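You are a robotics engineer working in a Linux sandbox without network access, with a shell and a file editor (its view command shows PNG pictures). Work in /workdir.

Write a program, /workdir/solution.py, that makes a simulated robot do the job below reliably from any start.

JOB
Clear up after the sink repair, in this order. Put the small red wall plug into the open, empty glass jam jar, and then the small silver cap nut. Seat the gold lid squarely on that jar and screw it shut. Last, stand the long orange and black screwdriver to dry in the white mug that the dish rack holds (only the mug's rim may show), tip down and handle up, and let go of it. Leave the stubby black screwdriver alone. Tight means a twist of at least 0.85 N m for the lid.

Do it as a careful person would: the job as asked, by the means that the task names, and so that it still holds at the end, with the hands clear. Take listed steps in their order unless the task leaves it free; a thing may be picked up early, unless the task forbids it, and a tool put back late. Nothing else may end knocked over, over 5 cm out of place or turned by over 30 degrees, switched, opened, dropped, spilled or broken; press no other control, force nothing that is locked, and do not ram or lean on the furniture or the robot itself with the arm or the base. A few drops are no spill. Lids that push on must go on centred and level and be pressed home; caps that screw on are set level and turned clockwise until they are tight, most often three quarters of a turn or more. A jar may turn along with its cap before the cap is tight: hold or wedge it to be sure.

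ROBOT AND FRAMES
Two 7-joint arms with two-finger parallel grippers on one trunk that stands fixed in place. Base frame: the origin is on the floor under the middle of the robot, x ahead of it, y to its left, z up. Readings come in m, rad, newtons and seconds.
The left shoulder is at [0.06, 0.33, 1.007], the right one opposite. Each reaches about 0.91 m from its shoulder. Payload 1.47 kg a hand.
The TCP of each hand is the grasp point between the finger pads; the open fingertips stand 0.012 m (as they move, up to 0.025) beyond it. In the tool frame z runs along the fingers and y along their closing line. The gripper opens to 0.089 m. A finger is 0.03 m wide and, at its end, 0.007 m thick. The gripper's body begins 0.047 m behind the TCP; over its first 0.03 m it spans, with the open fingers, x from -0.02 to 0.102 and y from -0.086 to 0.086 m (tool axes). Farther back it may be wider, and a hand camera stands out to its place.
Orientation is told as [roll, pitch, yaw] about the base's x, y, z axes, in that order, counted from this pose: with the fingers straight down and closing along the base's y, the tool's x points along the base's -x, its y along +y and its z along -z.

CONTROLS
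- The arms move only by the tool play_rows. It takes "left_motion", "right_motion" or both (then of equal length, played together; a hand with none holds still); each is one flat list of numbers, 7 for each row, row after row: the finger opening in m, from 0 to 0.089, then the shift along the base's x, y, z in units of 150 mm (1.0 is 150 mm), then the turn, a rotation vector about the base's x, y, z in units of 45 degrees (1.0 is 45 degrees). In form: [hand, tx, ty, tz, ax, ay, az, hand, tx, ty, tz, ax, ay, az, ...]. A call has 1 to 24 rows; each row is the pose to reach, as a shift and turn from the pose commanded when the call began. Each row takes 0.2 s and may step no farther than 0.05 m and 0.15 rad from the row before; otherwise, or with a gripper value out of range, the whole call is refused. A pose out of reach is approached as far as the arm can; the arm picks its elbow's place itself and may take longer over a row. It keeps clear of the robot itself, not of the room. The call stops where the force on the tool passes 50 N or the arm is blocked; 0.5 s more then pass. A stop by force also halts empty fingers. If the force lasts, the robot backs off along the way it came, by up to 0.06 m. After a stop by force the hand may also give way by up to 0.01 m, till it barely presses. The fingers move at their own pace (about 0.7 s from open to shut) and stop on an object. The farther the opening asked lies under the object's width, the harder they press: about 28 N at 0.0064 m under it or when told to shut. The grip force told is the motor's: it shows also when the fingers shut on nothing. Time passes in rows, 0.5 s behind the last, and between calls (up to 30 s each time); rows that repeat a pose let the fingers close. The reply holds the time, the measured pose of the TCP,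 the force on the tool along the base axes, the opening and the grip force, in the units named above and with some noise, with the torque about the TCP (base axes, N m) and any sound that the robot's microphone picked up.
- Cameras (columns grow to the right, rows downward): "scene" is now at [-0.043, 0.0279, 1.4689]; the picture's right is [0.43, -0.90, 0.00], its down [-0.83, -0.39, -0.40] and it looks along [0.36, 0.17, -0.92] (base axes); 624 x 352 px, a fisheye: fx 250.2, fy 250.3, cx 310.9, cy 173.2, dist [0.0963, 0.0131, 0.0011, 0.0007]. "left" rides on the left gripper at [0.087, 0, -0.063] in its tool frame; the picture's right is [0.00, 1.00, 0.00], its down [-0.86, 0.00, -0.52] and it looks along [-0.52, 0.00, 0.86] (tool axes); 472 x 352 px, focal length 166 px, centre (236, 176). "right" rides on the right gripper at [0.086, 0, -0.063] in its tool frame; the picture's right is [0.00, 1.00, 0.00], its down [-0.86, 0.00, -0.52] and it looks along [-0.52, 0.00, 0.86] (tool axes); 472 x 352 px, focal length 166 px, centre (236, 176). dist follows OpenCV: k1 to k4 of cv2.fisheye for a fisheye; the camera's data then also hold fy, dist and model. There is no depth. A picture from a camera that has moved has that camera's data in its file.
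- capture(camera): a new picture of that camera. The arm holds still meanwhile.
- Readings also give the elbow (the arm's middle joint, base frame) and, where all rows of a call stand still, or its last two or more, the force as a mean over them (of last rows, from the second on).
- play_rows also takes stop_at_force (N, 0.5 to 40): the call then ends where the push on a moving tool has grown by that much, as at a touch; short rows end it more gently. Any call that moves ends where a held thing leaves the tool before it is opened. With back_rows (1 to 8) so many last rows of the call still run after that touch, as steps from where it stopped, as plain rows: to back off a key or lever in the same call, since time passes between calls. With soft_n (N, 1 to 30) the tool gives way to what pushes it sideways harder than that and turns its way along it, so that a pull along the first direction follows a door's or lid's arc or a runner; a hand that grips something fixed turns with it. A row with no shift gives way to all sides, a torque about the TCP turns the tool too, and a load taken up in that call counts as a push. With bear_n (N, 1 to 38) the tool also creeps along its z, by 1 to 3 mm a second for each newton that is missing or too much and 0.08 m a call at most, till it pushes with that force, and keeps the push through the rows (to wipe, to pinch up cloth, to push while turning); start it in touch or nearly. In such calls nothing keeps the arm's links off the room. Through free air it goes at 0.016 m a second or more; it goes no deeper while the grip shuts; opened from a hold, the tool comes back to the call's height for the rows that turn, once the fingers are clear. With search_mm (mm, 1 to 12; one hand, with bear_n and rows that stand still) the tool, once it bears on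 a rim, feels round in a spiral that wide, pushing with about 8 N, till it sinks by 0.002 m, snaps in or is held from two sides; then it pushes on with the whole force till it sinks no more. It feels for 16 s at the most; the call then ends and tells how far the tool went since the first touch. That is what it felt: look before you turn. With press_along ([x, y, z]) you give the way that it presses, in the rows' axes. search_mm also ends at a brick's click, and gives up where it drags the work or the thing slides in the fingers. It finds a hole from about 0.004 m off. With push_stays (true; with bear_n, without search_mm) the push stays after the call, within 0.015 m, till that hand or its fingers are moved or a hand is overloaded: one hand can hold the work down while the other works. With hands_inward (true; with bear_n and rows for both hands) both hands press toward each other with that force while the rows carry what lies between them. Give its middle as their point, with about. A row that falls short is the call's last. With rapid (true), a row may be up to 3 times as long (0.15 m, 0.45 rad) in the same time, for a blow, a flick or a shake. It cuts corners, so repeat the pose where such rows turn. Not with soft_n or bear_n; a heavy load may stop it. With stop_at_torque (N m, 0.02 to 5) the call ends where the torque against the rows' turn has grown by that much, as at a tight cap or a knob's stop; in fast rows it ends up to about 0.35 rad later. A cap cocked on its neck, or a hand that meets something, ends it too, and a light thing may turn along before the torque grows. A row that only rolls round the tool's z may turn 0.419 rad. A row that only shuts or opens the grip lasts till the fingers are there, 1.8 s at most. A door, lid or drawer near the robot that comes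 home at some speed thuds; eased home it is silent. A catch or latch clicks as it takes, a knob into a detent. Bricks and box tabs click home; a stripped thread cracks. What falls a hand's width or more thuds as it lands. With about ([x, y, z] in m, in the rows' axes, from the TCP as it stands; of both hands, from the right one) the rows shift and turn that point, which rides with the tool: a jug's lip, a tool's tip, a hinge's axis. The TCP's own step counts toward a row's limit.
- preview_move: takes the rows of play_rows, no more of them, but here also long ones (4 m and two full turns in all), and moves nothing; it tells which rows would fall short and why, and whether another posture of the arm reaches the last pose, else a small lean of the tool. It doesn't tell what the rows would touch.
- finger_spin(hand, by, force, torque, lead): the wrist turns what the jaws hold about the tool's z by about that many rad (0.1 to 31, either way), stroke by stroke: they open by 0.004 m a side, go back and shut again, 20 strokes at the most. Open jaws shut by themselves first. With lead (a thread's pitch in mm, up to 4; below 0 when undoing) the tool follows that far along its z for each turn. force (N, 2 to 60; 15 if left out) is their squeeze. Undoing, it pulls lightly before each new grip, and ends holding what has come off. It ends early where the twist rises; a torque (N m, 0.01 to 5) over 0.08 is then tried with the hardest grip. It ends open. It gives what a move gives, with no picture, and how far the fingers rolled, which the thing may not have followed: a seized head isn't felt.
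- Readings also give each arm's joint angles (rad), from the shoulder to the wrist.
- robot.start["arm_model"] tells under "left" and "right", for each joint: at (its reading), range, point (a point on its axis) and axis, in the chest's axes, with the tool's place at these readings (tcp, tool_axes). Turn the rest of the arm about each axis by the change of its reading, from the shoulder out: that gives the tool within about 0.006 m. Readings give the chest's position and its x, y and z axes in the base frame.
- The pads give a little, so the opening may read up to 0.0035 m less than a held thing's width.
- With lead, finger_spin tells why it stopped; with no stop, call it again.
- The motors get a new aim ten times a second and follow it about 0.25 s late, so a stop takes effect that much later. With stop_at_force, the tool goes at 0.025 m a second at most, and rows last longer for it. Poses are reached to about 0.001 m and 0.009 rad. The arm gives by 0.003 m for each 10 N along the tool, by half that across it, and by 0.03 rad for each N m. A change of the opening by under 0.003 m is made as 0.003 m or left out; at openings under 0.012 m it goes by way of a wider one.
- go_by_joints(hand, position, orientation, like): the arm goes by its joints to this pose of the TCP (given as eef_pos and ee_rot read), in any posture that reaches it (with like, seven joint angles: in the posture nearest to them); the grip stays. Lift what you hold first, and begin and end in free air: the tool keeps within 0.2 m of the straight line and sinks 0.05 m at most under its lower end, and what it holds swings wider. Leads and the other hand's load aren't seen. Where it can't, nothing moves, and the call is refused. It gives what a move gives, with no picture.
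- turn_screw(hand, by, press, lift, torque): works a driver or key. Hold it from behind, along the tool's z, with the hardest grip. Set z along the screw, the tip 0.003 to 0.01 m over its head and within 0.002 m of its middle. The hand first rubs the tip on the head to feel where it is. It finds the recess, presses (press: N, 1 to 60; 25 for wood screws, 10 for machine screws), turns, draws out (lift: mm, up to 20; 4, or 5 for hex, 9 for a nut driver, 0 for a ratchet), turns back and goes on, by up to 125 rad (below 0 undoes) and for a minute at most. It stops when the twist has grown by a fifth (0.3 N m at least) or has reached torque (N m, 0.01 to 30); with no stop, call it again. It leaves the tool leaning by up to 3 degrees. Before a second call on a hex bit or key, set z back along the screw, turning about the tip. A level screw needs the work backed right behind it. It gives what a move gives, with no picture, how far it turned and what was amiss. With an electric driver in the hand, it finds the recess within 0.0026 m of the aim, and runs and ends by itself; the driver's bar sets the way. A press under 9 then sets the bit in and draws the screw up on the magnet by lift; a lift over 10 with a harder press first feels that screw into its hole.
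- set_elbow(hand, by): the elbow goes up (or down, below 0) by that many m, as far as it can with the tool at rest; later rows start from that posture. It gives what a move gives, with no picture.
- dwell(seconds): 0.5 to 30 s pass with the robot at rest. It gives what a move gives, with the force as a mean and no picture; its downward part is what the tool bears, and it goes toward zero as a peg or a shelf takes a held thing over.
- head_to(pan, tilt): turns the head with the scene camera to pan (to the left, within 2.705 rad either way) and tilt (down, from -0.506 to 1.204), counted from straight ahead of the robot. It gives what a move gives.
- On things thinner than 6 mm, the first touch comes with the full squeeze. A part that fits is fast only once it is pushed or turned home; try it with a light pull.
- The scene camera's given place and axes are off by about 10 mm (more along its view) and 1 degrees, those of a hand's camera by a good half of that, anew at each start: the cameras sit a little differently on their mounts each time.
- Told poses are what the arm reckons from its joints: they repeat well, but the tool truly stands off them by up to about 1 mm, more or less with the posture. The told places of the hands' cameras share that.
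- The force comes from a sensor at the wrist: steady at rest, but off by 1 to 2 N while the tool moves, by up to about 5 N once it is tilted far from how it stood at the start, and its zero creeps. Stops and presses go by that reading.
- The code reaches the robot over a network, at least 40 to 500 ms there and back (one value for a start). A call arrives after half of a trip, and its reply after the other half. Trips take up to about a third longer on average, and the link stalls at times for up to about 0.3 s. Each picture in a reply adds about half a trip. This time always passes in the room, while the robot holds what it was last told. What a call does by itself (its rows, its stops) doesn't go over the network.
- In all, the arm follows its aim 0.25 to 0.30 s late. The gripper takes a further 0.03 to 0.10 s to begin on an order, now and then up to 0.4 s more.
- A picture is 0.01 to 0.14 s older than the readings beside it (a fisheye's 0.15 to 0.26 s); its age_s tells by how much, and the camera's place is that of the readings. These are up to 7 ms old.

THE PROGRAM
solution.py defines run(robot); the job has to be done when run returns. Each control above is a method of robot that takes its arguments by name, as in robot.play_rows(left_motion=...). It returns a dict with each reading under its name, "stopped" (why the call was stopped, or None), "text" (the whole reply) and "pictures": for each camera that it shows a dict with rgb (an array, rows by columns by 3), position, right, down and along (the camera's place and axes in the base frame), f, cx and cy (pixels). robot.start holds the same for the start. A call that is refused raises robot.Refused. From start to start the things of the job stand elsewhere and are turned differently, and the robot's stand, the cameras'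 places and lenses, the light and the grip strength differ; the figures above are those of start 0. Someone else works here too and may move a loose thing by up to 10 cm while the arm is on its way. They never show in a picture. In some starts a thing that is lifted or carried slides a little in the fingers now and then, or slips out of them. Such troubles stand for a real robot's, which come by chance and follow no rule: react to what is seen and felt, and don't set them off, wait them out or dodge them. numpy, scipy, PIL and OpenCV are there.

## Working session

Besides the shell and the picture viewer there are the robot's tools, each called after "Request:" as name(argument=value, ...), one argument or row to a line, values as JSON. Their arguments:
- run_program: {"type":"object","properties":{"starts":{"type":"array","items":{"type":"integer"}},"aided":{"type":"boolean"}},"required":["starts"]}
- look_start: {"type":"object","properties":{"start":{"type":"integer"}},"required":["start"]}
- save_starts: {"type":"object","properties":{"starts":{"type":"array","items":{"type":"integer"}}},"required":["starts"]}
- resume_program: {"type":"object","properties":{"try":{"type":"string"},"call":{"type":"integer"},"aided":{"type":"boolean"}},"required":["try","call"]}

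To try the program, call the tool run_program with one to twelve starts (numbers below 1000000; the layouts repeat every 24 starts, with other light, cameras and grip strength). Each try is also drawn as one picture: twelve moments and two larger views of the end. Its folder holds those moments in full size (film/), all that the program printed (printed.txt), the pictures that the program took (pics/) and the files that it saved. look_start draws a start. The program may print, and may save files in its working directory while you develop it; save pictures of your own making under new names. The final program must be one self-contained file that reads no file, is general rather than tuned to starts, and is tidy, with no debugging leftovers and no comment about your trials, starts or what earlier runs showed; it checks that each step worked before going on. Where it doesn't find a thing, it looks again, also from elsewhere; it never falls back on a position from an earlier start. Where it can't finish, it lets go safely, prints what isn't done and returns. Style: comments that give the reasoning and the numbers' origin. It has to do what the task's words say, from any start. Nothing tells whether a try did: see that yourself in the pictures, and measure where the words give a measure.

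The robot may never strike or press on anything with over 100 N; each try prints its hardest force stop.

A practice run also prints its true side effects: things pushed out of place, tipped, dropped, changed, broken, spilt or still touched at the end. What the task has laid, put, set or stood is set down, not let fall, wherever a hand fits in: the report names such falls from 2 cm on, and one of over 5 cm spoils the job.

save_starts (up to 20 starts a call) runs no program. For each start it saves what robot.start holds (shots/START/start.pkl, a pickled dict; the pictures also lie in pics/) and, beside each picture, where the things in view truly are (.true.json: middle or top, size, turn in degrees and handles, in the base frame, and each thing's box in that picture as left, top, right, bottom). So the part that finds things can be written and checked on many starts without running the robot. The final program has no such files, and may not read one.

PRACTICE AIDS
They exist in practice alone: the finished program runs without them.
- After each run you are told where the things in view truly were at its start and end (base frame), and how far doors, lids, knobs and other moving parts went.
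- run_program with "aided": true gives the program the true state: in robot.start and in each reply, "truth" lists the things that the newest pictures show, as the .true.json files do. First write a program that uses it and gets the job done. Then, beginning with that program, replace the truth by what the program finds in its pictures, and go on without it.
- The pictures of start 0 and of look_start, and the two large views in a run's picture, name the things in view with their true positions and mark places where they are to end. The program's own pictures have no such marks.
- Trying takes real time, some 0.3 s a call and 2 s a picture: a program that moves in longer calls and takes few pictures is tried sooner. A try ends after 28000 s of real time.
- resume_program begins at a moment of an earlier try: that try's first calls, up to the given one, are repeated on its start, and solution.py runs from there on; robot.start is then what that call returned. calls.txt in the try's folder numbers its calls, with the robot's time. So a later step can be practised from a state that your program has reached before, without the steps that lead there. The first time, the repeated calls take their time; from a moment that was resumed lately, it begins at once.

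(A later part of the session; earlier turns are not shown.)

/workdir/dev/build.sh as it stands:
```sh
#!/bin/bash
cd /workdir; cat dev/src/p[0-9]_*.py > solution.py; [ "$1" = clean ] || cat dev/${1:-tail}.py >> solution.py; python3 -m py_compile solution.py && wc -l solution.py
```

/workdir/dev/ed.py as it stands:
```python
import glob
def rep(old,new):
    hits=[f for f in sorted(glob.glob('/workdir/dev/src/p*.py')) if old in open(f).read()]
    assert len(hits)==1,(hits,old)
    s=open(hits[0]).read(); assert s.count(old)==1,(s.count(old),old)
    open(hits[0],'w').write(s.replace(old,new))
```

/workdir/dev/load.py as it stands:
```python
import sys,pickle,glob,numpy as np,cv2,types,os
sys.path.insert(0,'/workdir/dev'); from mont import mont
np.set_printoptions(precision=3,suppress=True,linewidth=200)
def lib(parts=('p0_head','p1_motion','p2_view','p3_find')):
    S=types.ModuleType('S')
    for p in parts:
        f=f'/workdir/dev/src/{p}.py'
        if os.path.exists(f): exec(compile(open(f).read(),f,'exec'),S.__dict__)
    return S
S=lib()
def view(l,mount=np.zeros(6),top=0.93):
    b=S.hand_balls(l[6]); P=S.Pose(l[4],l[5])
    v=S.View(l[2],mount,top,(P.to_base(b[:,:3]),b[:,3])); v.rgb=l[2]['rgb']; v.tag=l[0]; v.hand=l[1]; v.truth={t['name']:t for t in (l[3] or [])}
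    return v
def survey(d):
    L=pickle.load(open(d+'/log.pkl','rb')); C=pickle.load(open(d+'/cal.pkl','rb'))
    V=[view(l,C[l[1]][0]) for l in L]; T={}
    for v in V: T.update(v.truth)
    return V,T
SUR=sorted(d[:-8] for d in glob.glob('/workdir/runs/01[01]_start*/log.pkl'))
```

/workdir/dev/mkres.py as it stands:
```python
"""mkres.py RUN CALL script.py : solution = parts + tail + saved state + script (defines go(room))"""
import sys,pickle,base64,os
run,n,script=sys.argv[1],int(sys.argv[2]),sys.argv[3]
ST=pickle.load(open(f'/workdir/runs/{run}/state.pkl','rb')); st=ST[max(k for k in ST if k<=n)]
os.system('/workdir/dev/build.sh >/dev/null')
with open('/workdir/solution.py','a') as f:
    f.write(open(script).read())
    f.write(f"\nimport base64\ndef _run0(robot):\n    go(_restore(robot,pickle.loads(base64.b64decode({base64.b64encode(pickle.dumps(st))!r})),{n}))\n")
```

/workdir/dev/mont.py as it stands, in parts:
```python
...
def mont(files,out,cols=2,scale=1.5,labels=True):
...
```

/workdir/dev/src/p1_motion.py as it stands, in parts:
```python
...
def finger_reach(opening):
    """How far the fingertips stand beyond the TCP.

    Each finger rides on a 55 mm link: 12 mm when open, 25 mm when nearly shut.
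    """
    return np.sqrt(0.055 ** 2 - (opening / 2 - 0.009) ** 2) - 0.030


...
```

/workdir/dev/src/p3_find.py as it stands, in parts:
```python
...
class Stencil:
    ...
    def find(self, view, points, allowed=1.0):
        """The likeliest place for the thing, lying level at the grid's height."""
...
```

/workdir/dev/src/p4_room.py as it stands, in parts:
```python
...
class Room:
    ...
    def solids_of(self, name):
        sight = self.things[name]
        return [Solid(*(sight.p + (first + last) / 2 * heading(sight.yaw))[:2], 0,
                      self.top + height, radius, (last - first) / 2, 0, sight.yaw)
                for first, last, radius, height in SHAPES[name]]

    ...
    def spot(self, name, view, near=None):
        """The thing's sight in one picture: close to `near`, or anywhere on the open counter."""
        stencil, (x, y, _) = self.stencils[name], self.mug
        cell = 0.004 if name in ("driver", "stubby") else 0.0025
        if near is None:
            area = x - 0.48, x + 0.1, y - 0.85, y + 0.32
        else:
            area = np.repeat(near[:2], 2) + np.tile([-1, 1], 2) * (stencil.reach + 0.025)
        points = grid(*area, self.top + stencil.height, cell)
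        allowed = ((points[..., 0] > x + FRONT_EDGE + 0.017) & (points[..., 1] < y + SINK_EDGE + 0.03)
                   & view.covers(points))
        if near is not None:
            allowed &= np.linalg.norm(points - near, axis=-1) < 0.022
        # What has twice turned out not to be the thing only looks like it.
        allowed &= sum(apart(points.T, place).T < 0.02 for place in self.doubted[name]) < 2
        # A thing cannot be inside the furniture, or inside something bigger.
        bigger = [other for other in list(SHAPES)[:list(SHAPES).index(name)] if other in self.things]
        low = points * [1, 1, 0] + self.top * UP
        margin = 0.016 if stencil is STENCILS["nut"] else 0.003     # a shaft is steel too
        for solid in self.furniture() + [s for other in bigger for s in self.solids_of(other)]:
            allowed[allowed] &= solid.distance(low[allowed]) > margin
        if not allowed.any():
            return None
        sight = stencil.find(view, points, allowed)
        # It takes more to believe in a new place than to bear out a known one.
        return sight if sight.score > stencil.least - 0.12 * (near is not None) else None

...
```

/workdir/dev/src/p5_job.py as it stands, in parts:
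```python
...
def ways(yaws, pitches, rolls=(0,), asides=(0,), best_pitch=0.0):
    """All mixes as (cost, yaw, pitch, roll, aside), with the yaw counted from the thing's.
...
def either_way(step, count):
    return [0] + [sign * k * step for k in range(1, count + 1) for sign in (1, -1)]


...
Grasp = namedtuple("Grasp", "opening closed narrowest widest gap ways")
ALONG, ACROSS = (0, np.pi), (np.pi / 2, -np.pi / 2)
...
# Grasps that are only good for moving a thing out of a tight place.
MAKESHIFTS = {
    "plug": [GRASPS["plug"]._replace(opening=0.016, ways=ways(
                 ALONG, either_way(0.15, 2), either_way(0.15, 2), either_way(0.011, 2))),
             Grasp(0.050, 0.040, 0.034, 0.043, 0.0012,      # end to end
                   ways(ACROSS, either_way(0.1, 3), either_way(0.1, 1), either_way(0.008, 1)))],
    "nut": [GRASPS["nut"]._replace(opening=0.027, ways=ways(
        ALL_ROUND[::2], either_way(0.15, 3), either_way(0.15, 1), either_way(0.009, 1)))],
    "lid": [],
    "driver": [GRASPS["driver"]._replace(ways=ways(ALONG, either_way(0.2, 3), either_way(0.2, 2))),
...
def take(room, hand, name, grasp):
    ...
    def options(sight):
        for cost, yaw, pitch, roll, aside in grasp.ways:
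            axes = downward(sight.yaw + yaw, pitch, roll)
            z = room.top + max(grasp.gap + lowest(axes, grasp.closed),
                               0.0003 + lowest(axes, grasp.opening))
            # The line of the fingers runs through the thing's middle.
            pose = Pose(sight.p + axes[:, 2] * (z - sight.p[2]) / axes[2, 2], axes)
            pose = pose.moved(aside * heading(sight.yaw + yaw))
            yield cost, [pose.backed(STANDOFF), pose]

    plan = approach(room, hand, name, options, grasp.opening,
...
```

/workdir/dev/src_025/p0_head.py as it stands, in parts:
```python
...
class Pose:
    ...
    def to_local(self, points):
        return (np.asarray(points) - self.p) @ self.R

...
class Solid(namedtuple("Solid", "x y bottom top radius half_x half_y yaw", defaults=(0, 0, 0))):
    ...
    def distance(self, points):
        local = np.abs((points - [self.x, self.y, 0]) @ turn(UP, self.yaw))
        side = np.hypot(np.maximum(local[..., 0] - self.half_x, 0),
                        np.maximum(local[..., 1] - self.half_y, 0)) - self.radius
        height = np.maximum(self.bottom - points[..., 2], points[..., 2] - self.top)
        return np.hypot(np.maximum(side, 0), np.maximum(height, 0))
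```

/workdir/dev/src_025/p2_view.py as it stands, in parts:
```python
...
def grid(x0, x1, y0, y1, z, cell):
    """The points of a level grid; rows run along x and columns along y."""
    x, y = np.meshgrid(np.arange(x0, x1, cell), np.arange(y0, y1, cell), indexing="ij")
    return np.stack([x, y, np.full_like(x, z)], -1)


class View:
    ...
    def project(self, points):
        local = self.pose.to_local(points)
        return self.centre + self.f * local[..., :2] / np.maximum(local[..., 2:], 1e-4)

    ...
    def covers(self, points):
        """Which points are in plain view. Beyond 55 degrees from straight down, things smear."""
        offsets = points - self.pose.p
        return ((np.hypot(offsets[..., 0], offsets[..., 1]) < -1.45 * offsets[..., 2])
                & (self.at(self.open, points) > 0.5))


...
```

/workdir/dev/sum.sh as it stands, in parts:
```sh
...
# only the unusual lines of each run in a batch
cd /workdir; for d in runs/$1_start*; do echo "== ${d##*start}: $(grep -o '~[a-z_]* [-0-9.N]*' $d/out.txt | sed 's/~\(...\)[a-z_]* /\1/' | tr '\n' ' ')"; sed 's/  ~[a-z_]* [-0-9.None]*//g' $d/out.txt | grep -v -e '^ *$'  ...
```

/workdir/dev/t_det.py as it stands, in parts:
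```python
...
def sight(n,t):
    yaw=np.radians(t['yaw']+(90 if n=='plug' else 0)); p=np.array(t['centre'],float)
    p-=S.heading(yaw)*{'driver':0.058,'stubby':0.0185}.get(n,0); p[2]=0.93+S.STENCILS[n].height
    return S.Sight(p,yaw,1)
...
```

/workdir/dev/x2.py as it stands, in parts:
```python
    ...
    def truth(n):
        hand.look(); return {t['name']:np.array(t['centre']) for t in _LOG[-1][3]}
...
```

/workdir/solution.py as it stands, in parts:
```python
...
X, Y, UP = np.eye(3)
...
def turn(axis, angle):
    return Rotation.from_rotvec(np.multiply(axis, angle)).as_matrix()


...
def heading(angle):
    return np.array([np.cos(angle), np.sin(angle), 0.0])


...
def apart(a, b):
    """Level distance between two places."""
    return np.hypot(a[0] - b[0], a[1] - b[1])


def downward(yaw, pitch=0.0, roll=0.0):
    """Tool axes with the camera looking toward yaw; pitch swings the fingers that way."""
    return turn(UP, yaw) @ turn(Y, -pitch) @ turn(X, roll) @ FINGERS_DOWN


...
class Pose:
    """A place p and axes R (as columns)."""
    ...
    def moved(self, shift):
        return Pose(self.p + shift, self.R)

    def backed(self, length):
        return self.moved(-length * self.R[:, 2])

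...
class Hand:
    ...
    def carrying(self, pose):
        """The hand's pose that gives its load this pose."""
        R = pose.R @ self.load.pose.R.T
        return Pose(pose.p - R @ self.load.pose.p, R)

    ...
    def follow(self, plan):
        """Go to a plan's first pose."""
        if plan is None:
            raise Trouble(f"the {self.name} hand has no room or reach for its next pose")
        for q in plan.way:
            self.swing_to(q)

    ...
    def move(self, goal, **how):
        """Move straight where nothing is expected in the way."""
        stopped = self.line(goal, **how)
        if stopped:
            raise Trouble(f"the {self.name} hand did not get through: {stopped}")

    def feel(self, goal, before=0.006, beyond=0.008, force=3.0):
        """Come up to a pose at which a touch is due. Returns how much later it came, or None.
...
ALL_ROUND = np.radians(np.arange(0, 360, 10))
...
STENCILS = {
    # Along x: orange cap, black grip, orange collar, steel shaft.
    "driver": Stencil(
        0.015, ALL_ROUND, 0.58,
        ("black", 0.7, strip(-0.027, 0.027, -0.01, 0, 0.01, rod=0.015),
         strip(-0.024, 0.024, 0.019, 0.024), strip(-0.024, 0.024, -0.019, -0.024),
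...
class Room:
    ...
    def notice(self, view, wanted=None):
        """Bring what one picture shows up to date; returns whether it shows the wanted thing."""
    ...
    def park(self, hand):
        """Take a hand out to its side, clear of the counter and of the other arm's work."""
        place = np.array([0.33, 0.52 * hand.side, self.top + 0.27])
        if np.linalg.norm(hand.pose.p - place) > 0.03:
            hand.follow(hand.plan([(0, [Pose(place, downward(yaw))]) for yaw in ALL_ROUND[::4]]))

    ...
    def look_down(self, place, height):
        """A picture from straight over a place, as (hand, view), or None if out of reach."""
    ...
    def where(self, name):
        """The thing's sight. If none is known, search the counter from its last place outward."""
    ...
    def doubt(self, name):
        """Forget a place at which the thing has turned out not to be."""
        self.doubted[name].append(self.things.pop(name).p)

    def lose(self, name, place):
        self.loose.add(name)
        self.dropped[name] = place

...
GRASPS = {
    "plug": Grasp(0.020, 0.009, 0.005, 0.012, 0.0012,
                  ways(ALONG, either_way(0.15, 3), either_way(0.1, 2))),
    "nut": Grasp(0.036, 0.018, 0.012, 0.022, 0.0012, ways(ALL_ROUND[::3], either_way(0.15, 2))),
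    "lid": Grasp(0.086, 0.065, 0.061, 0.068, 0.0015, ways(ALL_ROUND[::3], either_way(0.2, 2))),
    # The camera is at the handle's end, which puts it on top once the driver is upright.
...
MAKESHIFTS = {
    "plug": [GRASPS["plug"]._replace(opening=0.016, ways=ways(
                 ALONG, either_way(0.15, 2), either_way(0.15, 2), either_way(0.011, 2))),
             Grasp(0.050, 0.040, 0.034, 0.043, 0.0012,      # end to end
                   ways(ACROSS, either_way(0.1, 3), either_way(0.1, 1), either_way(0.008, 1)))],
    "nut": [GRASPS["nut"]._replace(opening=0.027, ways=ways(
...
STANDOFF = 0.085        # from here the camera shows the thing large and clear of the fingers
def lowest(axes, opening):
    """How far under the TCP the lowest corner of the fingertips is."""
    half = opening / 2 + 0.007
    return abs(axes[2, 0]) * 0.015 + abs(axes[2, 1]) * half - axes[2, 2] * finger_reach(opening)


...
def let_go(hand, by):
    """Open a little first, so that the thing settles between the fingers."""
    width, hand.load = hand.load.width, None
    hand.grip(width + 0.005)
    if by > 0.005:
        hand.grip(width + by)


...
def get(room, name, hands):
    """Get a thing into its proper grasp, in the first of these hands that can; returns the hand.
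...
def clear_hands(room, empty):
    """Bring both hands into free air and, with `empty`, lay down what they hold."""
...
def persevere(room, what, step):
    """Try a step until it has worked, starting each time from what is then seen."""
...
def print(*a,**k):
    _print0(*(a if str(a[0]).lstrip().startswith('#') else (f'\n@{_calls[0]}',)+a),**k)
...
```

```bash
cd /workdir && cat > /tmp/e7.py <<'EOF'
import sys; sys.path.insert(0,'/workdir/dev')
from ed import rep
rep('''                   for grasp in MAKESHIFTS[name] for hand in room.hands):
            break
''','''                   for grasp in MAKESHIFTS[name] for hand in room.hands):
            room.doubt(name)    # what no hand can get at may only look like the thing
            break
''')
EOF
python3 /tmp/e7.py; cat > dev/x_put.py <<'EOF'

def put(room,name,p,yaw,grasps=None):
    """place a thing somewhere tight, with the grasp that fits there"""
    p=np.array([p[0],p[1],room.top+STENCILS[name].height]); old=room.where(name)
    for g in grasps or [GRASPS[name]]+MAKESHIFTS[name]:
        for hand in sorted(room.hands,key=lambda h:apart(h.shoulder,p)):
            room.park(hand.other); opts=[]
            for way in g.ways:
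                cost,y,pitch,roll,aside=way; axes=downward(yaw+y,pitch,roll); z=room.top+g.gap+lowest(axes,g.closed)
                pose=Pose(p+axes[:,2]*(z-p[2])/axes[2,2],axes).moved(aside*heading(yaw+y))
                opts.append((cost,[pose.moved(0.06*UP),pose],way))
            plan=hand.plan(opts,g.opening,0.0,[name],True)
            if not plan: continue
            way=plan.option[2]; alt=[way] if name!='plug' else [way,(way[0],way[1]+np.pi,*way[2:])]
            if name=='nut': alt=[(0,y,*way[2:]) for y in ALL_ROUND[::3]]
            if not take(room,hand,name,g._replace(ways=alt)): continue
            opts=[]
            for y in ([yaw,yaw+np.pi] if name=='plug' else [yaw] if name=='driver' else ALL_ROUND):
                pose=hand.carrying(Pose(p,turn(UP,y))); opts.append((0,[pose.moved(0.06*UP),pose]))
            plan=hand.plan(opts,g.opening,-0.003,touching=True); hand.follow(plan)
            hand.feel(plan.poses[1],before=0.02,beyond=0.012); let_go(hand,g.opening-g.closed)
            hand.move(hand.pose.backed(STANDOFF),step=0.01); room.lose(name,p+[-0.02,0.01,0]); room.park(hand)
            print('PUT',name,p,np.round(way,3)); return True
    print('cannot put',name,p)
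_take0=take
def take(room,hand,name,g):
    r=_take0(room,hand,name,g)
    if r: print('took',hand.name,name,'open',g.opening,'w',hand.width,'at',hand.load.pose.p)
    return r
def trial(room,name,p,yaw=0,grasps=None):
    room.stencils=dict(STENCILS); room.shake=0
    try:
        if put(room,name,p,yaw,grasps):
            ok=persevere(room,'get '+name,lambda room:get(room,name,room.hands if name!='driver' else [room.left])); print('RESULT',ok)
    except Trouble as t: print('test trouble',t)
    clear_hands(room,True)
def force(room,name,g):
    try:
        if any(take(room,h,name,g) for h in room.hands): print('forced ok')
    except Trouble as t: print('test trouble',t)
    clear_hands(room,True); print('laid',room.things.get(name)); v=room.look_down(room.where(name).p,0.2); room.notice(v[1],name); print('seen',room.things.get(name))
EOF
cat dev/x_put.py > /tmp/s1.py; cat >> /tmp/s1.py <<'EOF'
def go(room):
    T=room.things; m=room.mug
    force(room,'plug',MAKESHIFTS['plug'][1])
    trial(room,'nut',T['lid'].p+0.0445*heading(-0.5))
    trial(room,'nut',T['jar'].p+0.051*heading(-0.2))
    trial(room,'plug',T['jar'].p+0.047*heading(0.3),0.3+np.pi/2)
    trial(room,'plug',T['lid'].p+0.040*heading(2.5),2.5+np.pi/2)
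    trial(room,'nut',m+[-0.088,-0.25,0])
    trial(room,'nut',m+[-0.165,-0.36,0])
    trial(room,'nut',T['driver'].p+[0,-0.030,0])
    force(room,'driver',MAKESHIFTS['driver'][1])
    for h in room.hands: room.park(h)
EOF
python3 dev/mkres.py 021_start0 33 /tmp/s1.py; python3 -m py_compile solution.py
```

```text
(no output)
```

Request:
resume_program(
  try="021_start0",
  call=33,
  aided=true,
)

```text
start 0: the program ran to its end; ended at 1421 s after 780 calls; force stops 0; side effects: none; picture: runs/026_start0/film.png
truly, at the start (base frame, m): wall plug middle [0.426, 0.092, 0.935], turned -113.0 degrees; empty jam jar middle [0.394, -0.103, 0.979], turned -117.0 degrees; cap nut middle [0.554, -0.064, 0.938], turned -40.0 degrees; cross screwdriver middle [0.47, 0.19, 0.945], turned 0.0 degrees; lid middle [0.47, 0.01, 0.937], turned 0.0 degrees; stubby screwdriver middle [0.44, -0.26, 0.946], turned 0.0 degrees; mug middle [0.737, 0.214, 1.005], turned 100.0 degrees
truly, at the end (base frame, m): wall plug middle [0.519, 0.117, 0.934], turned 88.0 degrees; empty jam jar middle [0.388, -0.1, 0.979], turned -108.0 degrees; cap nut middle [0.66, -0.06, 0.938], turned 82.0 degrees; cross screwdriver middle [0.447, 0.169, 0.945], turned 60.0 degrees; stubby screwdriver middle [0.44, -0.26, 0.946], turned 0.0 degrees; pistachio middle [0.653, -0.465, 0.942], turned -120.0 degrees; pistachio middle [0.653, -0.441, 0.942], turned -100.0 degrees; pistachio middle [0.663, -0.453, 0.941], turned -86.0 degrees; pistachio middle [0.669, -0.476, 0.942], turned -68.0 degrees; pistachio middle [0.676, -0.466, 0.941], turned -33.0 degrees; grey bowl middle [0.685, -0.453, 0.962], turned 0.0 degrees; pistachio middle [0.667, -0.423, 0.942], turned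 174.0 degrees; pistachio middle [0.674, -0.434, 0.941], turned -148.0 degrees; pistachio middle [0.684, -0.481, 0.942], turned 30.0 degrees; pistachio middle [0.686, -0.453, 0.941], turned 92.0 degrees; pistachio middle [0.694, -0.467, 0.942], turned 19.0 degrees
truly, parts that move: glass wall cupboard flap turns from 0 (shut) to 85 (open) degrees: 0 at the start, 0 to 0 on the way, 0 at the end; sink tap spout turns from 0 (shut) to 60 (open) degrees: 0 at the start, 0 to 0 on the way, 0 at the end; drawer unit top drawer slides from 0 (shut) to 400 (open) mm: 0 at the start, 0 to 0 on the way, 0 at the end
```

```bash
cd /workdir && sed 's/  ~[a-z_]* [-0-9.None]*//g' runs/026_start0/out.txt | grep -v -e '^ *$' -e 'posture off' | cut -c1-170
```

```text
@42 took left plug open 0.05 w 0.0399 at [-0.     0.     0.021]
@42 forced ok
@48 laid Sight(p=array([0.519, 0.119, 0.934]), yaw=np.float64(3.141592653589793), score=1.0)
#51 true l plug [0.426, 0.092, 0.935] -> [0.519, 0.117, 0.934] yaw -90.0 tilt 30
@51 seen Sight(p=array([0.52 , 0.117, 0.934]), yaw=np.float64(-0.01985591717531041), score=0.8905103206634521)
@61 took right nut open 0.036 w 0.0168 at [ 0.   -0.    0.02]
@68 PUT nut [ 0.51  -0.011  0.936] [0.    2.618 0.    0.    0.   ]
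#71 true ap nut [0.554, -0.064, 0.938] -> [0.508, -0.01, 0.938] yaw 60.0 tilt 0
@216 Trying to get nut: the nut was not found.
@229 took left nut open 0.027 w 0.0168 at [-0.009  0.     0.02 ]
#239 true ap nut [0.508, -0.01, 0.938] -> [0.519, -0.082, 0.938] yaw 170.0 tilt 0
@245 took left nut open 0.036 w 0.0159 at [0.001 0.    0.023]
@245 RESULT True
@261 took right nut open 0.036 w 0.018 at [ 0.    -0.     0.025]
@268 PUT nut [ 0.443 -0.112  0.937] [0.6   3.142 0.3   0.    0.   ]
#271 true ap nut [0.519, -0.081, 0.938] -> [0.444, -0.113, 0.938] yaw -131.0 tilt 0
@282 took left nut open 0.027 w 0.0144 at [-0.01  -0.     0.028]
#291 true ap nut [0.444, -0.113, 0.938] -> [0.52, -0.081, 0.938] yaw -75.0 tilt 0
@297 took left nut open 0.036 w 0.0165 at [-0.    -0.     0.022]
@297 RESULT True
@314 took right plug open 0.05 w 0.0399 at [ 0.    -0.     0.024]
@322 PUT plug [ 0.438 -0.088  0.934] [0.4   1.571 0.2   0.    0.   ]
#325 true l plug [0.519, 0.117, 0.934] -> [0.437, -0.089, 0.934] yaw 16.0 tilt 30
@335 Trying to get plug: the fingers closed to 0 mm, which is not the plug.
#340 true l plug [0.437, -0.089, 0.934] -> [0.444, -0.136, 0.934] yaw 15.0 tilt 30
#340 true am jar [0.392, -0.104, 0.979] -> [0.388, -0.1, 0.979] yaw -108.0 tilt 0
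   #349 play_rows stopped in row 1 (right hand): the held thing left the tool; the commanded pose is now the measured one []
@350 Trying to get plug: the fingers closed to 0 mm, which is not the plug.
@365 took right plug open 0.02 w 0.0072 at [-0.    -0.     0.027]
@365 RESULT True
#376 true l plug [0.447, -0.134, 0.934] -> [0.519, 0.117, 0.934] yaw 88.0 tilt 150
@382 test trouble the fingers closed to 0 mm, which is not the plug
@394 took right nut open 0.027 w 0.0147 at [-0.009  0.     0.027]
@404 PUT nut [ 0.651 -0.051  0.936] [ 1.14   0.349  0.3    0.    -0.009]
#407 true ap nut [0.518, -0.081, 0.938] -> [0.65, -0.052, 0.938] yaw 81.0 tilt 0
@419 Trying to get nut: the fingers closed to 0 mm, which is not the nut.
#423 true ap nut [0.65, -0.052, 0.938] -> [0.657, -0.054, 0.938] yaw 82.0 tilt 0
@554 Trying to get nut: the nut was not found.
@571 Trying to get nut: the fingers closed to 0 mm, which is not the nut.
#575 true ap nut [0.657, -0.054, 0.938] -> [0.66, -0.057, 0.938] yaw 83.0 tilt 0
@586 Trying to get nut: the fingers closed to 0 mm, which is not the nut.
@602 Trying to get nut: there is no room to take the nut.
@656 Trying to get nut: there is no room to take the nut.
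@678 Trying to get nut: the nut was not found.
@695 Trying to get nut: the fingers closed to 0 mm, which is not the nut.
@714 Trying to get nut: the fingers closed to 0 mm, which is not the nut.
@728 Trying to get nut: there is no room to take the nut.
@764 Trying to get nut: there is no room to take the nut.
@779 Trying to get nut: there is no room to take the nut.
@779 RESULT False
@794 cannot put nut [ 0.574 -0.161  0.936]
@794 cannot put nut [0.413 0.161 0.936]
@803 took left driver open 0.018 w 0.006 at [0.08  0.    0.011]
@803 forced ok
@809 laid Sight(p=array([0.419, 0.119, 0.946]), yaw=np.float64(1.0471975511965976), score=1.0)
#812 true driver [0.47, 0.19, 0.945] -> [0.447, 0.169, 0.945] yaw 60.0 tilt 0
@812 seen Sight(p=array([0.421, 0.118, 0.946]), yaw=np.float64(1.0727436862858268), score=0.8748459219932556)
@813 cpu 206
```

```bash
cd /workdir && cat > dev/grips.py <<'EOF'
"""grips.py run: each closing of the fingers near the counter, with lean and true offset"""
import sys; sys.path.insert(0,'/workdir/dev')
from load import *
from scipy.spatial.transform import Rotation as Rot
d=sys.argv[1]; C=pickle.load(open(d+'/calls.pkl','rb')); L=pickle.load(open(d+'/log.pkl','rb'))
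for i,(n,c,k,r) in enumerate(C):
    for h in('left','right'):
        m=k.get(h+'_motion')
        if m and len(m)==7 and m[0]==0 and not any(m) and r[h+'_eef_pos'][2]<0.97:
            R=Rot.from_euler('xyz',r[h+'_ee_rot']).as_matrix()@S.FINGERS_DOWN; P=S.Pose(r[h+'_eef_pos'],R); T={}
            for l in L:
                if l[9]<n: T.update({t['name']:t for t in l[3] or []})
            t=min((t for t in T.values() if t['name'] in('wall plug','cap nut','lid','cross screwdriver')),key=lambda t:S.apart(t['centre'],P.p))
            loc=P.to_local(t['centre'])*1000; loc[2]-=S.finger_reach(0.01)*1000
            print(n,h,t['name'][-6:],'open %.3f'%C[i-1][3][h+'_grip_width'],'pitch %.2f roll %.2f'%(np.arcsin(R[2,0]),np.arcsin(R[2,1])),'thing-tip local',loc.round(1),'low corner %.1f'%((P.p[2]-0.93-abs(R[2,0])*0.015+R[2,2]*S.finger_reach(0.01))*1000),'-> w %.1f'%(r[h+'_grip_width']*1000))
EOF
python3 dev/grips.py runs/026_start0; python3 - <<'EOF'
import pickle
L=pickle.load(open('/workdir/runs/026_start0/log.pkl','rb')); print([(l[0][:3],l[1][0],l[9],l[12].get('nut') and (l[12]['nut'][0][:2].round(2).tolist(),round(l[12]['nut'][2],2))) for l in L if 68<l[9]<232])
EOF
```

```text
41 left l plug open 0.050 pitch -0.01 roll -0.00 thing-tip local [ 0.3 -1.1 -4.3] low corner 0.7 -> w 39.9
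60 right ap nut open 0.036 pitch 0.00 roll 0.00 thing-tip local [-1.7 -2.8 -6.9] low corner 1.1 -> w 16.8
228 left ap nut open 0.027 pitch -0.00 roll 0.00 thing-tip local [-10.1  -2.2  -6.2] low corner 1.7 -> w 16.8
244 left ap nut open 0.036 pitch 0.16 roll -0.00 thing-tip local [-0.3 -1.4 -3.7] low corner 2.0 -> w 15.9
260 right ap nut open 0.036 pitch -0.30 roll 0.00 thing-tip local [ 0.6 -1.  -2.3] low corner 1.5 -> w 18.0
281 left ap nut open 0.027 pitch -0.15 roll 0.15 thing-tip local [-10.4  -1.5   0.9] low corner 5.4 -> w 14.4
296 left ap nut open 0.036 pitch 0.16 roll -0.00 thing-tip local [-1.8 -2.4 -4.3] low corner 1.7 -> w 16.5
313 right l plug open 0.050 pitch -0.20 roll 0.00 thing-tip local [-0.3  0.5 -1.2] low corner -0.2 -> w 39.9
334 left l plug open 0.050 pitch -0.20 roll 0.11 thing-tip local [-1.1  0.7  3.2] low corner 3.9 -> w 0.0
349 right l plug open 0.019 pitch -0.30 roll 0.10 thing-tip local [0.4 0.4 6.2] low corner 5.7 -> w 0.0
364 right l plug open 0.020 pitch -0.30 roll 0.00 thing-tip local [0.4 0.4 1.9] low corner 1.5 -> w 7.2
381 left l plug open 0.017 pitch -0.30 roll 0.29 thing-tip local [-10.4   0.2   8.5] low corner 4.2 -> w 0.0
393 right ap nut open 0.027 pitch -0.30 roll 0.00 thing-tip local [-8.5  1.4 -0.3] low corner 0.7 -> w 14.7
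418 left ap nut open 0.027 pitch -0.45 roll -0.00 thing-tip local [-2.3  2.8  5. ] low corner 4.9 -> w 0.0
570 left ap nut open 0.026 pitch -0.45 roll -0.13 thing-tip local [-8.3  0.5  7.1] low corner 4.2 -> w 0.0
585 left ap nut open 0.027 pitch -0.45 roll -0.14 thing-tip local [-9.3  0.8  7.5] low corner 4.3 -> w 0.0
694 left ap nut open 0.026 pitch -0.45 roll 0.14 thing-tip local [-8.8  1.5  7.8] low corner 4.3 -> w 0.0
713 left ap nut open 0.027 pitch -0.45 roll 0.14 thing-tip local [-7.2  0.4  7.5] low corner 4.9 -> w 0.0
802 left driver open 0.018 pitch -0.01 roll 0.00 thing-tip local [ 23.2   0.2 -13.2] low corner 1.9 -> w 6.0
[('loo', 'r', 71, None), ('app', 'l', 76, ([0.38, -0.19], 0.57)), ('app', 'l', 81, ([0.38, -0.04], 0.54)), ('loo', 'l', 85, None), ('loo', 'l', 87, None), ('loo', 'l', 89, None), ('loo', 'l', 91, None), ('app', 'l', 94, ([0.39, -0.2], 0.62)), ('app', 'l', 100, ([0.38, -0.04], 0.63)), ('loo', 'l', 104, None), ('loo', 'l', 106, None), ('loo', 'l', 108, None), ('loo', 'l', 110, None), ('app', 'l', 113, ([0.39, -0.2], 0.61)), ('loo', 'l', 116, None), ('loo', 'l', 118, None), ('loo', 'l', 120, None), ('loo', 'l', 122, None), ('loo', 'r', 125, None), ('loo', 'r', 127, None), ('loo', 'r', 129, None), ('app', 'r', 134, ([0.7, -0.58], 0.57)), ('loo', 'r', 138, None), ('loo', 'r', 140, None), ('loo', 'r', 142, None), ('app', 'r', 146, ([0.7, -0.58], 0.6)), ('loo', 'r', 150, None), ('loo', 'r', 152, None), ('loo', 'r', 154, None), ('app', 'r', 157, ([0.71, -0.61], 0.56)), ('loo', 'r', 160, None), ('loo', 'r', 162, None), ('loo', 'r', 164, None), ('loo', 'r', 166, None), ('loo', 'r', 168, None), ('app', 'r', 172, ([0.71, -0.61], 0.71)), ('loo', 'r', 175, None), ('loo', 'r', 177, None), ('loo', 'r', 179, None), ('loo', 'r', 181, None), ('loo', 'r', 183,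 None), ('loo', 'r', 185, None), ('loo', 'r', 187, None), ('loo', 'r', 189, None), ('app', 'r', 192, ([0.39, -0.19], 0.53)), ('loo', 'r', 195, None), ('loo', 'r', 197, None), ('loo', 'r', 199, None), ('loo', 'r', 201, None), ('loo', 'r', 203, None), ('loo', 'r', 205, None), ('loo', 'r', 207, None), ('loo', 'r', 209, None), ('loo', 'r', 211, None), ('loo', 'l', 214, None), ('loo', 'l', 216, None), ('loo', 'l', 218, None), ('app', 'l', 223, ([0.51, -0.01], 0.77))]
```

```bash
cd /workdir/dev && cat > /tmp/z.py <<'EOF'
import sys; sys.path.insert(0,'/workdir/dev')
from load import *
L=pickle.load(open('/workdir/runs/026_start0/log.pkl','rb')); ims=[]
for a,b in zip(L,L[1:]):
    if b[9] in(76,81,94,100,113,134,172,192):
        v=view(a,a[7]); p=b[12]['nut'][0]; im=np.uint8(v.rgb)[...,::-1].copy(); cv2.circle(im,tuple(int(x) for x in v.project(p)),9,(0,255,0),1); ims.append(im)
mont(ims,'/tmp/m.png',4,0.8)
EOF
python3 /tmp/z.py
```

```text
(no output)
```

View /tmp/m.png

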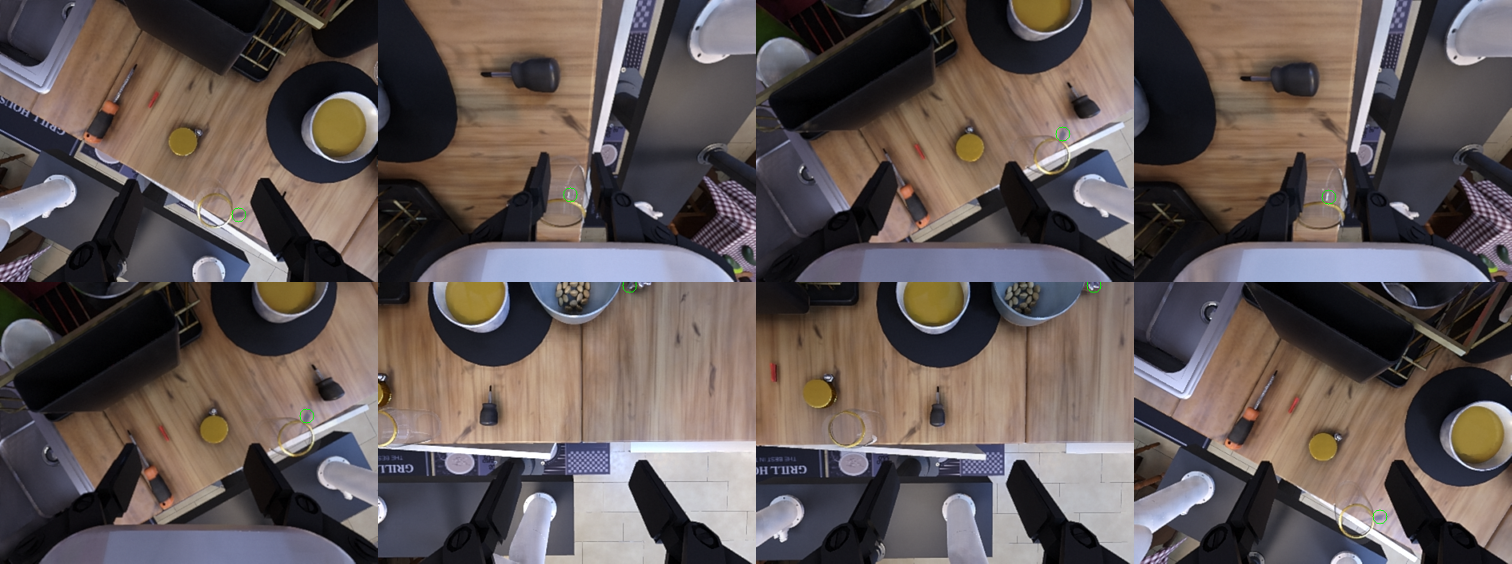

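```bash
cd /workdir && cat > /tmp/e8.py <<'EOF'
import sys; sys.path.insert(0,'/workdir/dev')
from ed import rep
rep('''            area = x - 0.48, x + 0.1, y - 0.85, y + 0.32''','''            area = x - 0.48, x + 0.1, y - 0.75, y + 0.32''')
rep('''            allowed[allowed] &= solid.distance(low[allowed]) > margin
''','''            allowed[allowed] &= solid.distance(low[allowed]) > margin
        if near is None and "jar" in bigger:    # a glint on its glass would pass for the nut
            rise = (view.pose.p - low) / (view.pose.p[2] - self.top)
            for height in (0.03, 0.06, 0.09):
                allowed &= self.solids_of("jar")[0].distance(low + height * rise) > 0
''')
rep('''            yield cost, [pose.backed(STANDOFF), pose]
''','''            # A lean lifts the pads' edge, which must still come down to the thing's middle.
            bite = finger_reach(grasp.closed) - pose.to_local(sight.p)[2]
            if bite > -0.001:
                yield cost + 300 * max(0.002 - bite, 0), [pose.backed(STANDOFF), pose]
''')
s=open('/workdir/dev/src/p5_job.py').read()
a=s.index('MAKESHIFTS = {'); b=s.index('    "lid": [],')
rep(s[a:b],'''MAKESHIFTS = {
    "plug": [GRASPS["plug"]._replace(opening=0.016, ways=ways(
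                 ALONG, either_way(0.1, 7), either_way(0.1, 3), either_way(0.012, 2))),
             Grasp(0.050, 0.040, 0.034, 0.043, 0.0012,      # end to end
                   ways(ACROSS, either_way(0.1, 7), [0], either_way(0.005, 2)))],
    "nut": [GRASPS["nut"]._replace(opening=0.028, ways=ways(
        ALL_ROUND[::2], either_way(0.12, 6), either_way(0.1, 1), either_way(0.009, 1)))],
''')
EOF
python3 /tmp/e8.py; export OMP_NUM_THREADS=1 OPENBLAS_NUM_THREADS=1
( (python3 dev/t_cover.py plug 200 1; python3 dev/t_cover.py plug 100 2 rack) > /tmp/a.txt 2>&1 &  (python3 dev/t_cover.py nut 200 1;python3 dev/t_cover.py nut 100 2 rack) > /tmp/b.txt 2>&1; wait); cat /tmp/a.txt /tmp/b.txt | sed 's/np.float64//g' | cut -c1-150
```

```text
16 rel mug -0.123 -0.095 abs 0.66 0.06 yaw 52 furn 0.016 [('driver', (0.091), 157), ('lid', (0.138), -146)]
plug fails 1 of 200 {0: 166, 1: 30, 2: 3} cpu max 2
20 rel mug -0.115 -0.058 abs 0.67 0.14 yaw 98 furn 0.008 [('driver', (0.111), 149), ('lid', (0.168), -139)]
6 rel mug -0.082 0.114 abs 0.65 0.21 yaw 102 furn 0.010 [('driver', (0.203), -137), ('lid', (0.322), -121)]
4 rel mug -0.099 -0.244 abs 0.74 -0.09 yaw 343 furn 0.027 [('lid', (0.142), 162), ('jar', (0.153), -154)]
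12 rel mug -0.119 -0.004 abs 0.62 0.15 yaw 265 furn 0.012 [('driver', (0.044), -178), ('lid', (0.204), -128)]
15 rel mug -0.096 0.049 abs 0.74 0.15 yaw 79 furn 0.024 [('driver', (0.067), -178), ('lid', (0.26), -125)]
2 rel mug -0.123 -0.145 abs 0.71 -0.04 yaw 232 furn 0.016 [('driver', (0.052), 120), ('lid', (0.117), -162)]
2 rel mug -0.090 -0.237 abs 0.74 -0.14 yaw 335 furn 0.018 [('driver', (0.092), 115), ('lid', (0.149), 165)]
2 rel mug -0.129 -0.030 abs 0.71 0.07 yaw 141 furn 0.022 [('driver', (0.025), -146), ('lid', (0.178), -130)]
plug fails 8 of 100 {1: 26, 0: 65, 2: 1} cpu max 2
1 rel mug -0.084 -0.232 abs 0.70 -0.08 yaw 290 furn 0.012 [('lid', (0.153), 167), ('driver', (0.195), 123)]
1 rel mug -0.090 -0.232 abs 0.70 -0.08 yaw 186 furn 0.017 [('lid', (0.148), 167), ('driver', (0.191), 122)]
nut fails 2 of 200 {1: 23, 0: 175} cpu max 4
20 rel mug -0.087 0.041 abs 0.70 0.24 yaw 325 furn 0.015 [('driver', (0.11), -171), ('lid', (0.259), -128)]
2 rel mug -0.089 0.031 abs 0.75 0.13 yaw 169 furn 0.011 [('driver', (0.086), -133), ('lid', (0.249), -129)]
19 rel mug -0.089 -0.225 abs 0.65 -0.08 yaw 162 furn 0.010 [('lid', (0.147), 169), ('jar', (0.151), -163)]
23 rel mug -0.082 -0.252 abs 0.70 -0.10 yaw 164 furn 0.010 [('driver', (0.151), 114), ('lid', (0.161), 161)]
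nut fails 4 of 100 {0: 83, 1: 13} cpu max 2
```

```bash
cd /workdir && cat dev/x_put.py > /tmp/s1.py; cat >> /tmp/s1.py <<'EOF'
def one(room,name,k,pitch,roll,aside):
    g=MAKESHIFTS[name][k]; ys=sorted({w[1] for w in g.ways}); print('TEST',name,k,pitch,roll,aside)
    g=g._replace(ways=[(0,y,pitch,roll,aside) for y in ys[::1+2*(len(ys)>4)]])
    try:
        if not any(take(room,h,name,g) for h in room.hands): print('no plan')
    except Trouble as t: print('test trouble',t)
    clear_hands(room,True)
def go(room):
    T=room.things; m=room.mug
    for a in [(0,0.72,0,0.009),(0,0.48,0,0.009),(0,0.36,0.1,0.009),(0,0.24,0,-0.009),(0,0.24,0.1,0),(0,0.12,0.1,-0.009)]: one(room,'nut',*a)
    for a in [(0,0.7,0,0.024),(0,0.4,0.1,0.012),(0,0,0.2,0.024),(0,0.1,0,-0.024),(0,0,0.3,0),(0,0.2,0,0),(1,0.5,0,0.010),(1,0.2,0,0),(1,0.1,0,-0.010)]: one(room,'plug',*a)
    trial(room,'plug',T['jar'].p+0.047*heading(0.3),0.3+np.pi/2)
    trial(room,'nut',m+[-0.092,-0.255,0])
    for h in room.hands: room.park(h)
EOF
python3 dev/mkres.py 021_start0 33 /tmp/s1.py; python3 -m py_compile solution.py
```

```text
(no output)
```

Request:
resume_program(
  try="021_start0",
  call=33,
  aided=true,
)

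```text
start 0: the program ran to its end; ended at 545 s after 259 calls; force stops 0; side effects: none; picture: runs/027_start0/film.png
truly, at the start (base frame, m): wall plug middle [0.426, 0.092, 0.935], turned -113.0 degrees; empty jam jar middle [0.394, -0.103, 0.979], turned -117.0 degrees; cap nut middle [0.554, -0.064, 0.938], turned -40.0 degrees; cross screwdriver middle [0.47, 0.19, 0.945], turned 0.0 degrees; lid middle [0.47, 0.01, 0.937], turned 0.0 degrees; stubby screwdriver middle [0.44, -0.26, 0.946], turned 0.0 degrees; mug middle [0.737, 0.214, 1.005], turned 100.0 degrees
truly, at the end (base frame, m): wall plug middle [0.52, 0.118, 0.934], turned 89.0 degrees; empty jam jar middle [0.394, -0.103, 0.979], turned -117.0 degrees; cap nut middle [0.521, -0.079, 0.938], turned -90.0 degrees; cross screwdriver middle [0.47, 0.19, 0.945], turned 0.0 degrees; stubby screwdriver middle [0.44, -0.26, 0.946], turned 0.0 degrees; pistachio middle [0.653, -0.465, 0.942], turned -120.0 degrees; pistachio middle [0.653, -0.441, 0.942], turned -100.0 degrees; pistachio middle [0.663, -0.453, 0.941], turned -86.0 degrees; pistachio middle [0.669, -0.476, 0.942], turned -68.0 degrees; pistachio middle [0.676, -0.466, 0.941], turned -33.0 degrees; grey bowl middle [0.685, -0.453, 0.962], turned 0.0 degrees; pistachio middle [0.667, -0.423, 0.942], turned 174.0 degrees; pistachio middle [0.674, -0.434, 0.941], turned -148.0 degrees; pistachio middle [0.684, -0.481, 0.942], turned 30.0 degrees; pistachio middle [0.686, -0.453, 0.941], turned 92.0 degrees; pistachio middle [0.694, -0.467, 0.942], turned 19.0 degrees
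truly, parts that move: sink tap spout turns from 0 (shut) to 60 (open) degrees: 0 at the start, 0 to 0 on the way, 0 at the end
```

```bash
cd /workdir && sed 's/  ~[a-z_]* [-0-9.None]*//g' runs/027_start0/out.txt | grep -v -e '^ *$' -e 'posture off' | cut -c1-120;  python3 dev/grips.py runs/027_start0
```

```text
@33 TEST nut 0 0.72 0 0.009
@33 no plan
@33 TEST nut 0 0.48 0 0.009
@43 took left nut open 0.028 w 0.0168 at [0.008 0.    0.023]
@49 TEST nut 0 0.36 0.1 0.009
#52 true ap nut [0.554, -0.064, 0.938] -> [0.522, -0.077, 0.938] yaw -94.0 tilt 0
@58 took left nut open 0.028 w 0.0165 at [0.009 0.    0.024]
@64 TEST nut 0 0.24 0 -0.009
@113 test trouble the nut was not found
@113 TEST nut 0 0.24 0.1 0
@124 took left nut open 0.028 w 0.0159 at [-0.     0.     0.025]
@130 TEST nut 0 0.12 0.1 -0.009
@139 took left nut open 0.028 w 0.0156 at [-0.009  0.     0.025]
@145 TEST plug 0 0.7 0 0.024
@146 no plan
@146 TEST plug 0 0.4 0.1 0.012
@146 no plan
@146 TEST plug 0 0 0.2 0.024
@155 took left plug open 0.016 w 0.0075 at [0.023 0.    0.024]
@161 TEST plug 0 0.1 0 -0.024
@162 no plan
@162 TEST plug 0 0 0.3 0
#165 true l plug [0.426, 0.092, 0.935] -> [0.519, 0.121, 0.934] yaw -89.0 tilt 30
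@171 took left plug open 0.016 w 0.0081 at [-0.    -0.     0.026]
@177 TEST plug 0 0.2 0 0
@186 took left plug open 0.016 w 0.0084 at [-0.     0.     0.025]
@192 TEST plug 1 0.5 0 0.01
@202 took left plug open 0.05 w 0.0399 at [ 0.009 -0.     0.024]
@208 TEST plug 1 0.2 0 0
@217 test trouble the fingers closed to 21 mm, which is not the plug
@218 TEST plug 1 0.1 0 -0.01
@230 took left plug open 0.05 w 0.0399 at [-0.01  -0.     0.023]
@247 took right plug open 0.05 w 0.0399 at [0.    0.    0.024]
@255 PUT plug [ 0.438 -0.088  0.934] [0.4   1.571 0.2   0.    0.   ]
#258 true l plug [0.519, 0.119, 0.934] -> [0.438, -0.089, 0.934] yaw 16.0 tilt 30
@269 took left plug open 0.05 w 0.0399 at [ 0.001 -0.     0.024]
#279 true l plug [0.438, -0.089, 0.934] -> [0.519, 0.119, 0.934] yaw 89.0 tilt 30
@285 took left plug open 0.02 w 0.0093 at [-0.001 -0.     0.022]
@285 RESULT True
@292 cannot put nut [ 0.647 -0.056  0.936]
@292 cpu 47
42 left ap nut open 0.028 pitch -0.47 roll 0.00 thing-tip local [11.6  1.3 -5.5] low corner 1.5 -> w 16.8
57 left ap nut open 0.026 pitch -0.36 roll 0.09 thing-tip local [10.2  0.2 -3.1] low corner 3.4 -> w 16.5
123 left ap nut open 0.028 pitch -0.24 roll 0.10 thing-tip local [ 2.5 -0.6 -2.2] low corner 2.9 -> w 15.9
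138 left ap nut open 0.029 pitch -0.12 roll 0.10 thing-tip local [-6.   1.5 -2.1] low corner 3.2 -> w 15.6
154 left l plug open 0.016 pitch 0.00 roll 0.20 thing-tip local [21.4  0.8 -1.9] low corner 3.0 -> w 7.5
170 left l plug open 0.015 pitch 0.01 roll 0.30 thing-tip local [0.1 0.9 0.5] low corner 4.1 -> w 8.4
185 left l plug open 0.017 pitch -0.20 roll -0.01 thing-tip local [1.4 1.1 0.1] low corner 1.3 -> w 8.4
201 left l plug open 0.050 pitch -0.50 roll -0.00 thing-tip local [ 8.4 -1.5 -0.1] low corner 0.7 -> w 39.9
216 left l plug open 0.050 pitch -0.21 roll 0.01 thing-tip local [ 2.1 -5.5  9.8] low corner 11.0 -> w 20.7
229 left l plug open 0.050 pitch -0.10 roll -0.00 thing-tip local [-11.5   1.1  -0.9] low corner 0.5 -> w 39.9
246 right l plug open 0.050 pitch -0.21 roll -0.00 thing-tip local [-0.5  1.2 -1.6] low corner -0.8 -> w 39.9
268 left l plug open 0.050 pitch -0.20 roll 0.00 thing-tip local [ 1.2 -0.6 -1. ] low corner 0.3 -> w 39.9
284 left l plug open 0.020 pitch -0.01 roll 0.00 thing-tip local [-1.3 -0.3 -2.4] low corner 1.5 -> w 9.3
```

```bash
cd /workdir/dev && cat > /tmp/z.py <<'EOF'
import sys; sys.path.insert(0,'/workdir/dev')
from load import *
L=pickle.load(open('/workdir/runs/027_start0/log.pkl','rb')); ims=[]
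print([(l[0][:3],l[1][0],l[9],l[12].get('nut') and (l[12]['nut'][0][:2].round(3).tolist(),round(l[12]['nut'][2],2))) for l in L if 50<l[9]<120])
for a in L:
    if 50<a[9]<80:
        v=view(a,a[7]); p=np.array(v.truth['cap nut']['centre']); im=np.uint8(v.rgb)[...,::-1].copy(); cv2.circle(im,tuple(int(x) for x in v.project(p)),14,(0,255,0),1); ims.append(im)
        st=S.STENCILS['nut']; s=st.find(v,S.grid(p[0]-.04,p[0]+.04,p[1]-.04,p[1]+.04,0.936,0.0025)); print(a[9],p,s, v.covers(p[None,None]))
mont(ims,'/tmp/m.png',3,0.9)
EOF
python3 /tmp/z.py
```

```text
[('app', 'l', 52, ([0.519, -0.081], 1.0)), ('app', 'l', 67, ([0.519, -0.081], 1.0)), ('loo', 'l', 71, None), ('app', 'l', 75, ([0.52, -0.08], 0.65)), ('loo', 'l', 79, None), ('loo', 'l', 81, None), ('loo', 'l', 83, None), ('loo', 'l', 85, None), ('app', 'r', 89, ([0.386, -0.198], 0.59)), ('loo', 'r', 92, None), ('loo', 'r', 94, None), ('loo', 'r', 96, None), ('loo', 'r', 98, None), ('loo', 'r', 100, None), ('loo', 'r', 102, None), ('loo', 'r', 104, None), ('loo', 'r', 106, None), ('loo', 'r', 108, None), ('loo', 'l', 111, None), ('loo', 'l', 113, None), ('loo', 'l', 115, None), ('app', 'l', 118, ([0.519, -0.081], 0.68))]
52 [ 0.522 -0.077  0.938] Sight(p=array([ 0.522, -0.079,  0.936]), yaw=np.float64(0.0), score=0.6307318210601807) [[ True]]
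67 [ 0.521 -0.078  0.938] Sight(p=array([ 0.496, -0.105,  0.936]), yaw=np.float64(0.0), score=0.005518699064850807) [[ True]]
71 [ 0.521 -0.078  0.938] Sight(p=array([ 0.52 , -0.08 ,  0.936]), yaw=np.float64(0.0), score=0.6476771831512451) [[ True]]
75 [ 0.521 -0.078  0.938] Sight(p=array([ 0.496, -0.105,  0.936]), yaw=np.float64(0.0), score=0.005054672714322805) [[ True]]
79 [ 0.521 -0.078  0.938] Sight(p=array([ 0.52 , -0.08 ,  0.936]), yaw=np.float64(0.0), score=0.532961368560791) [[ True]]
```

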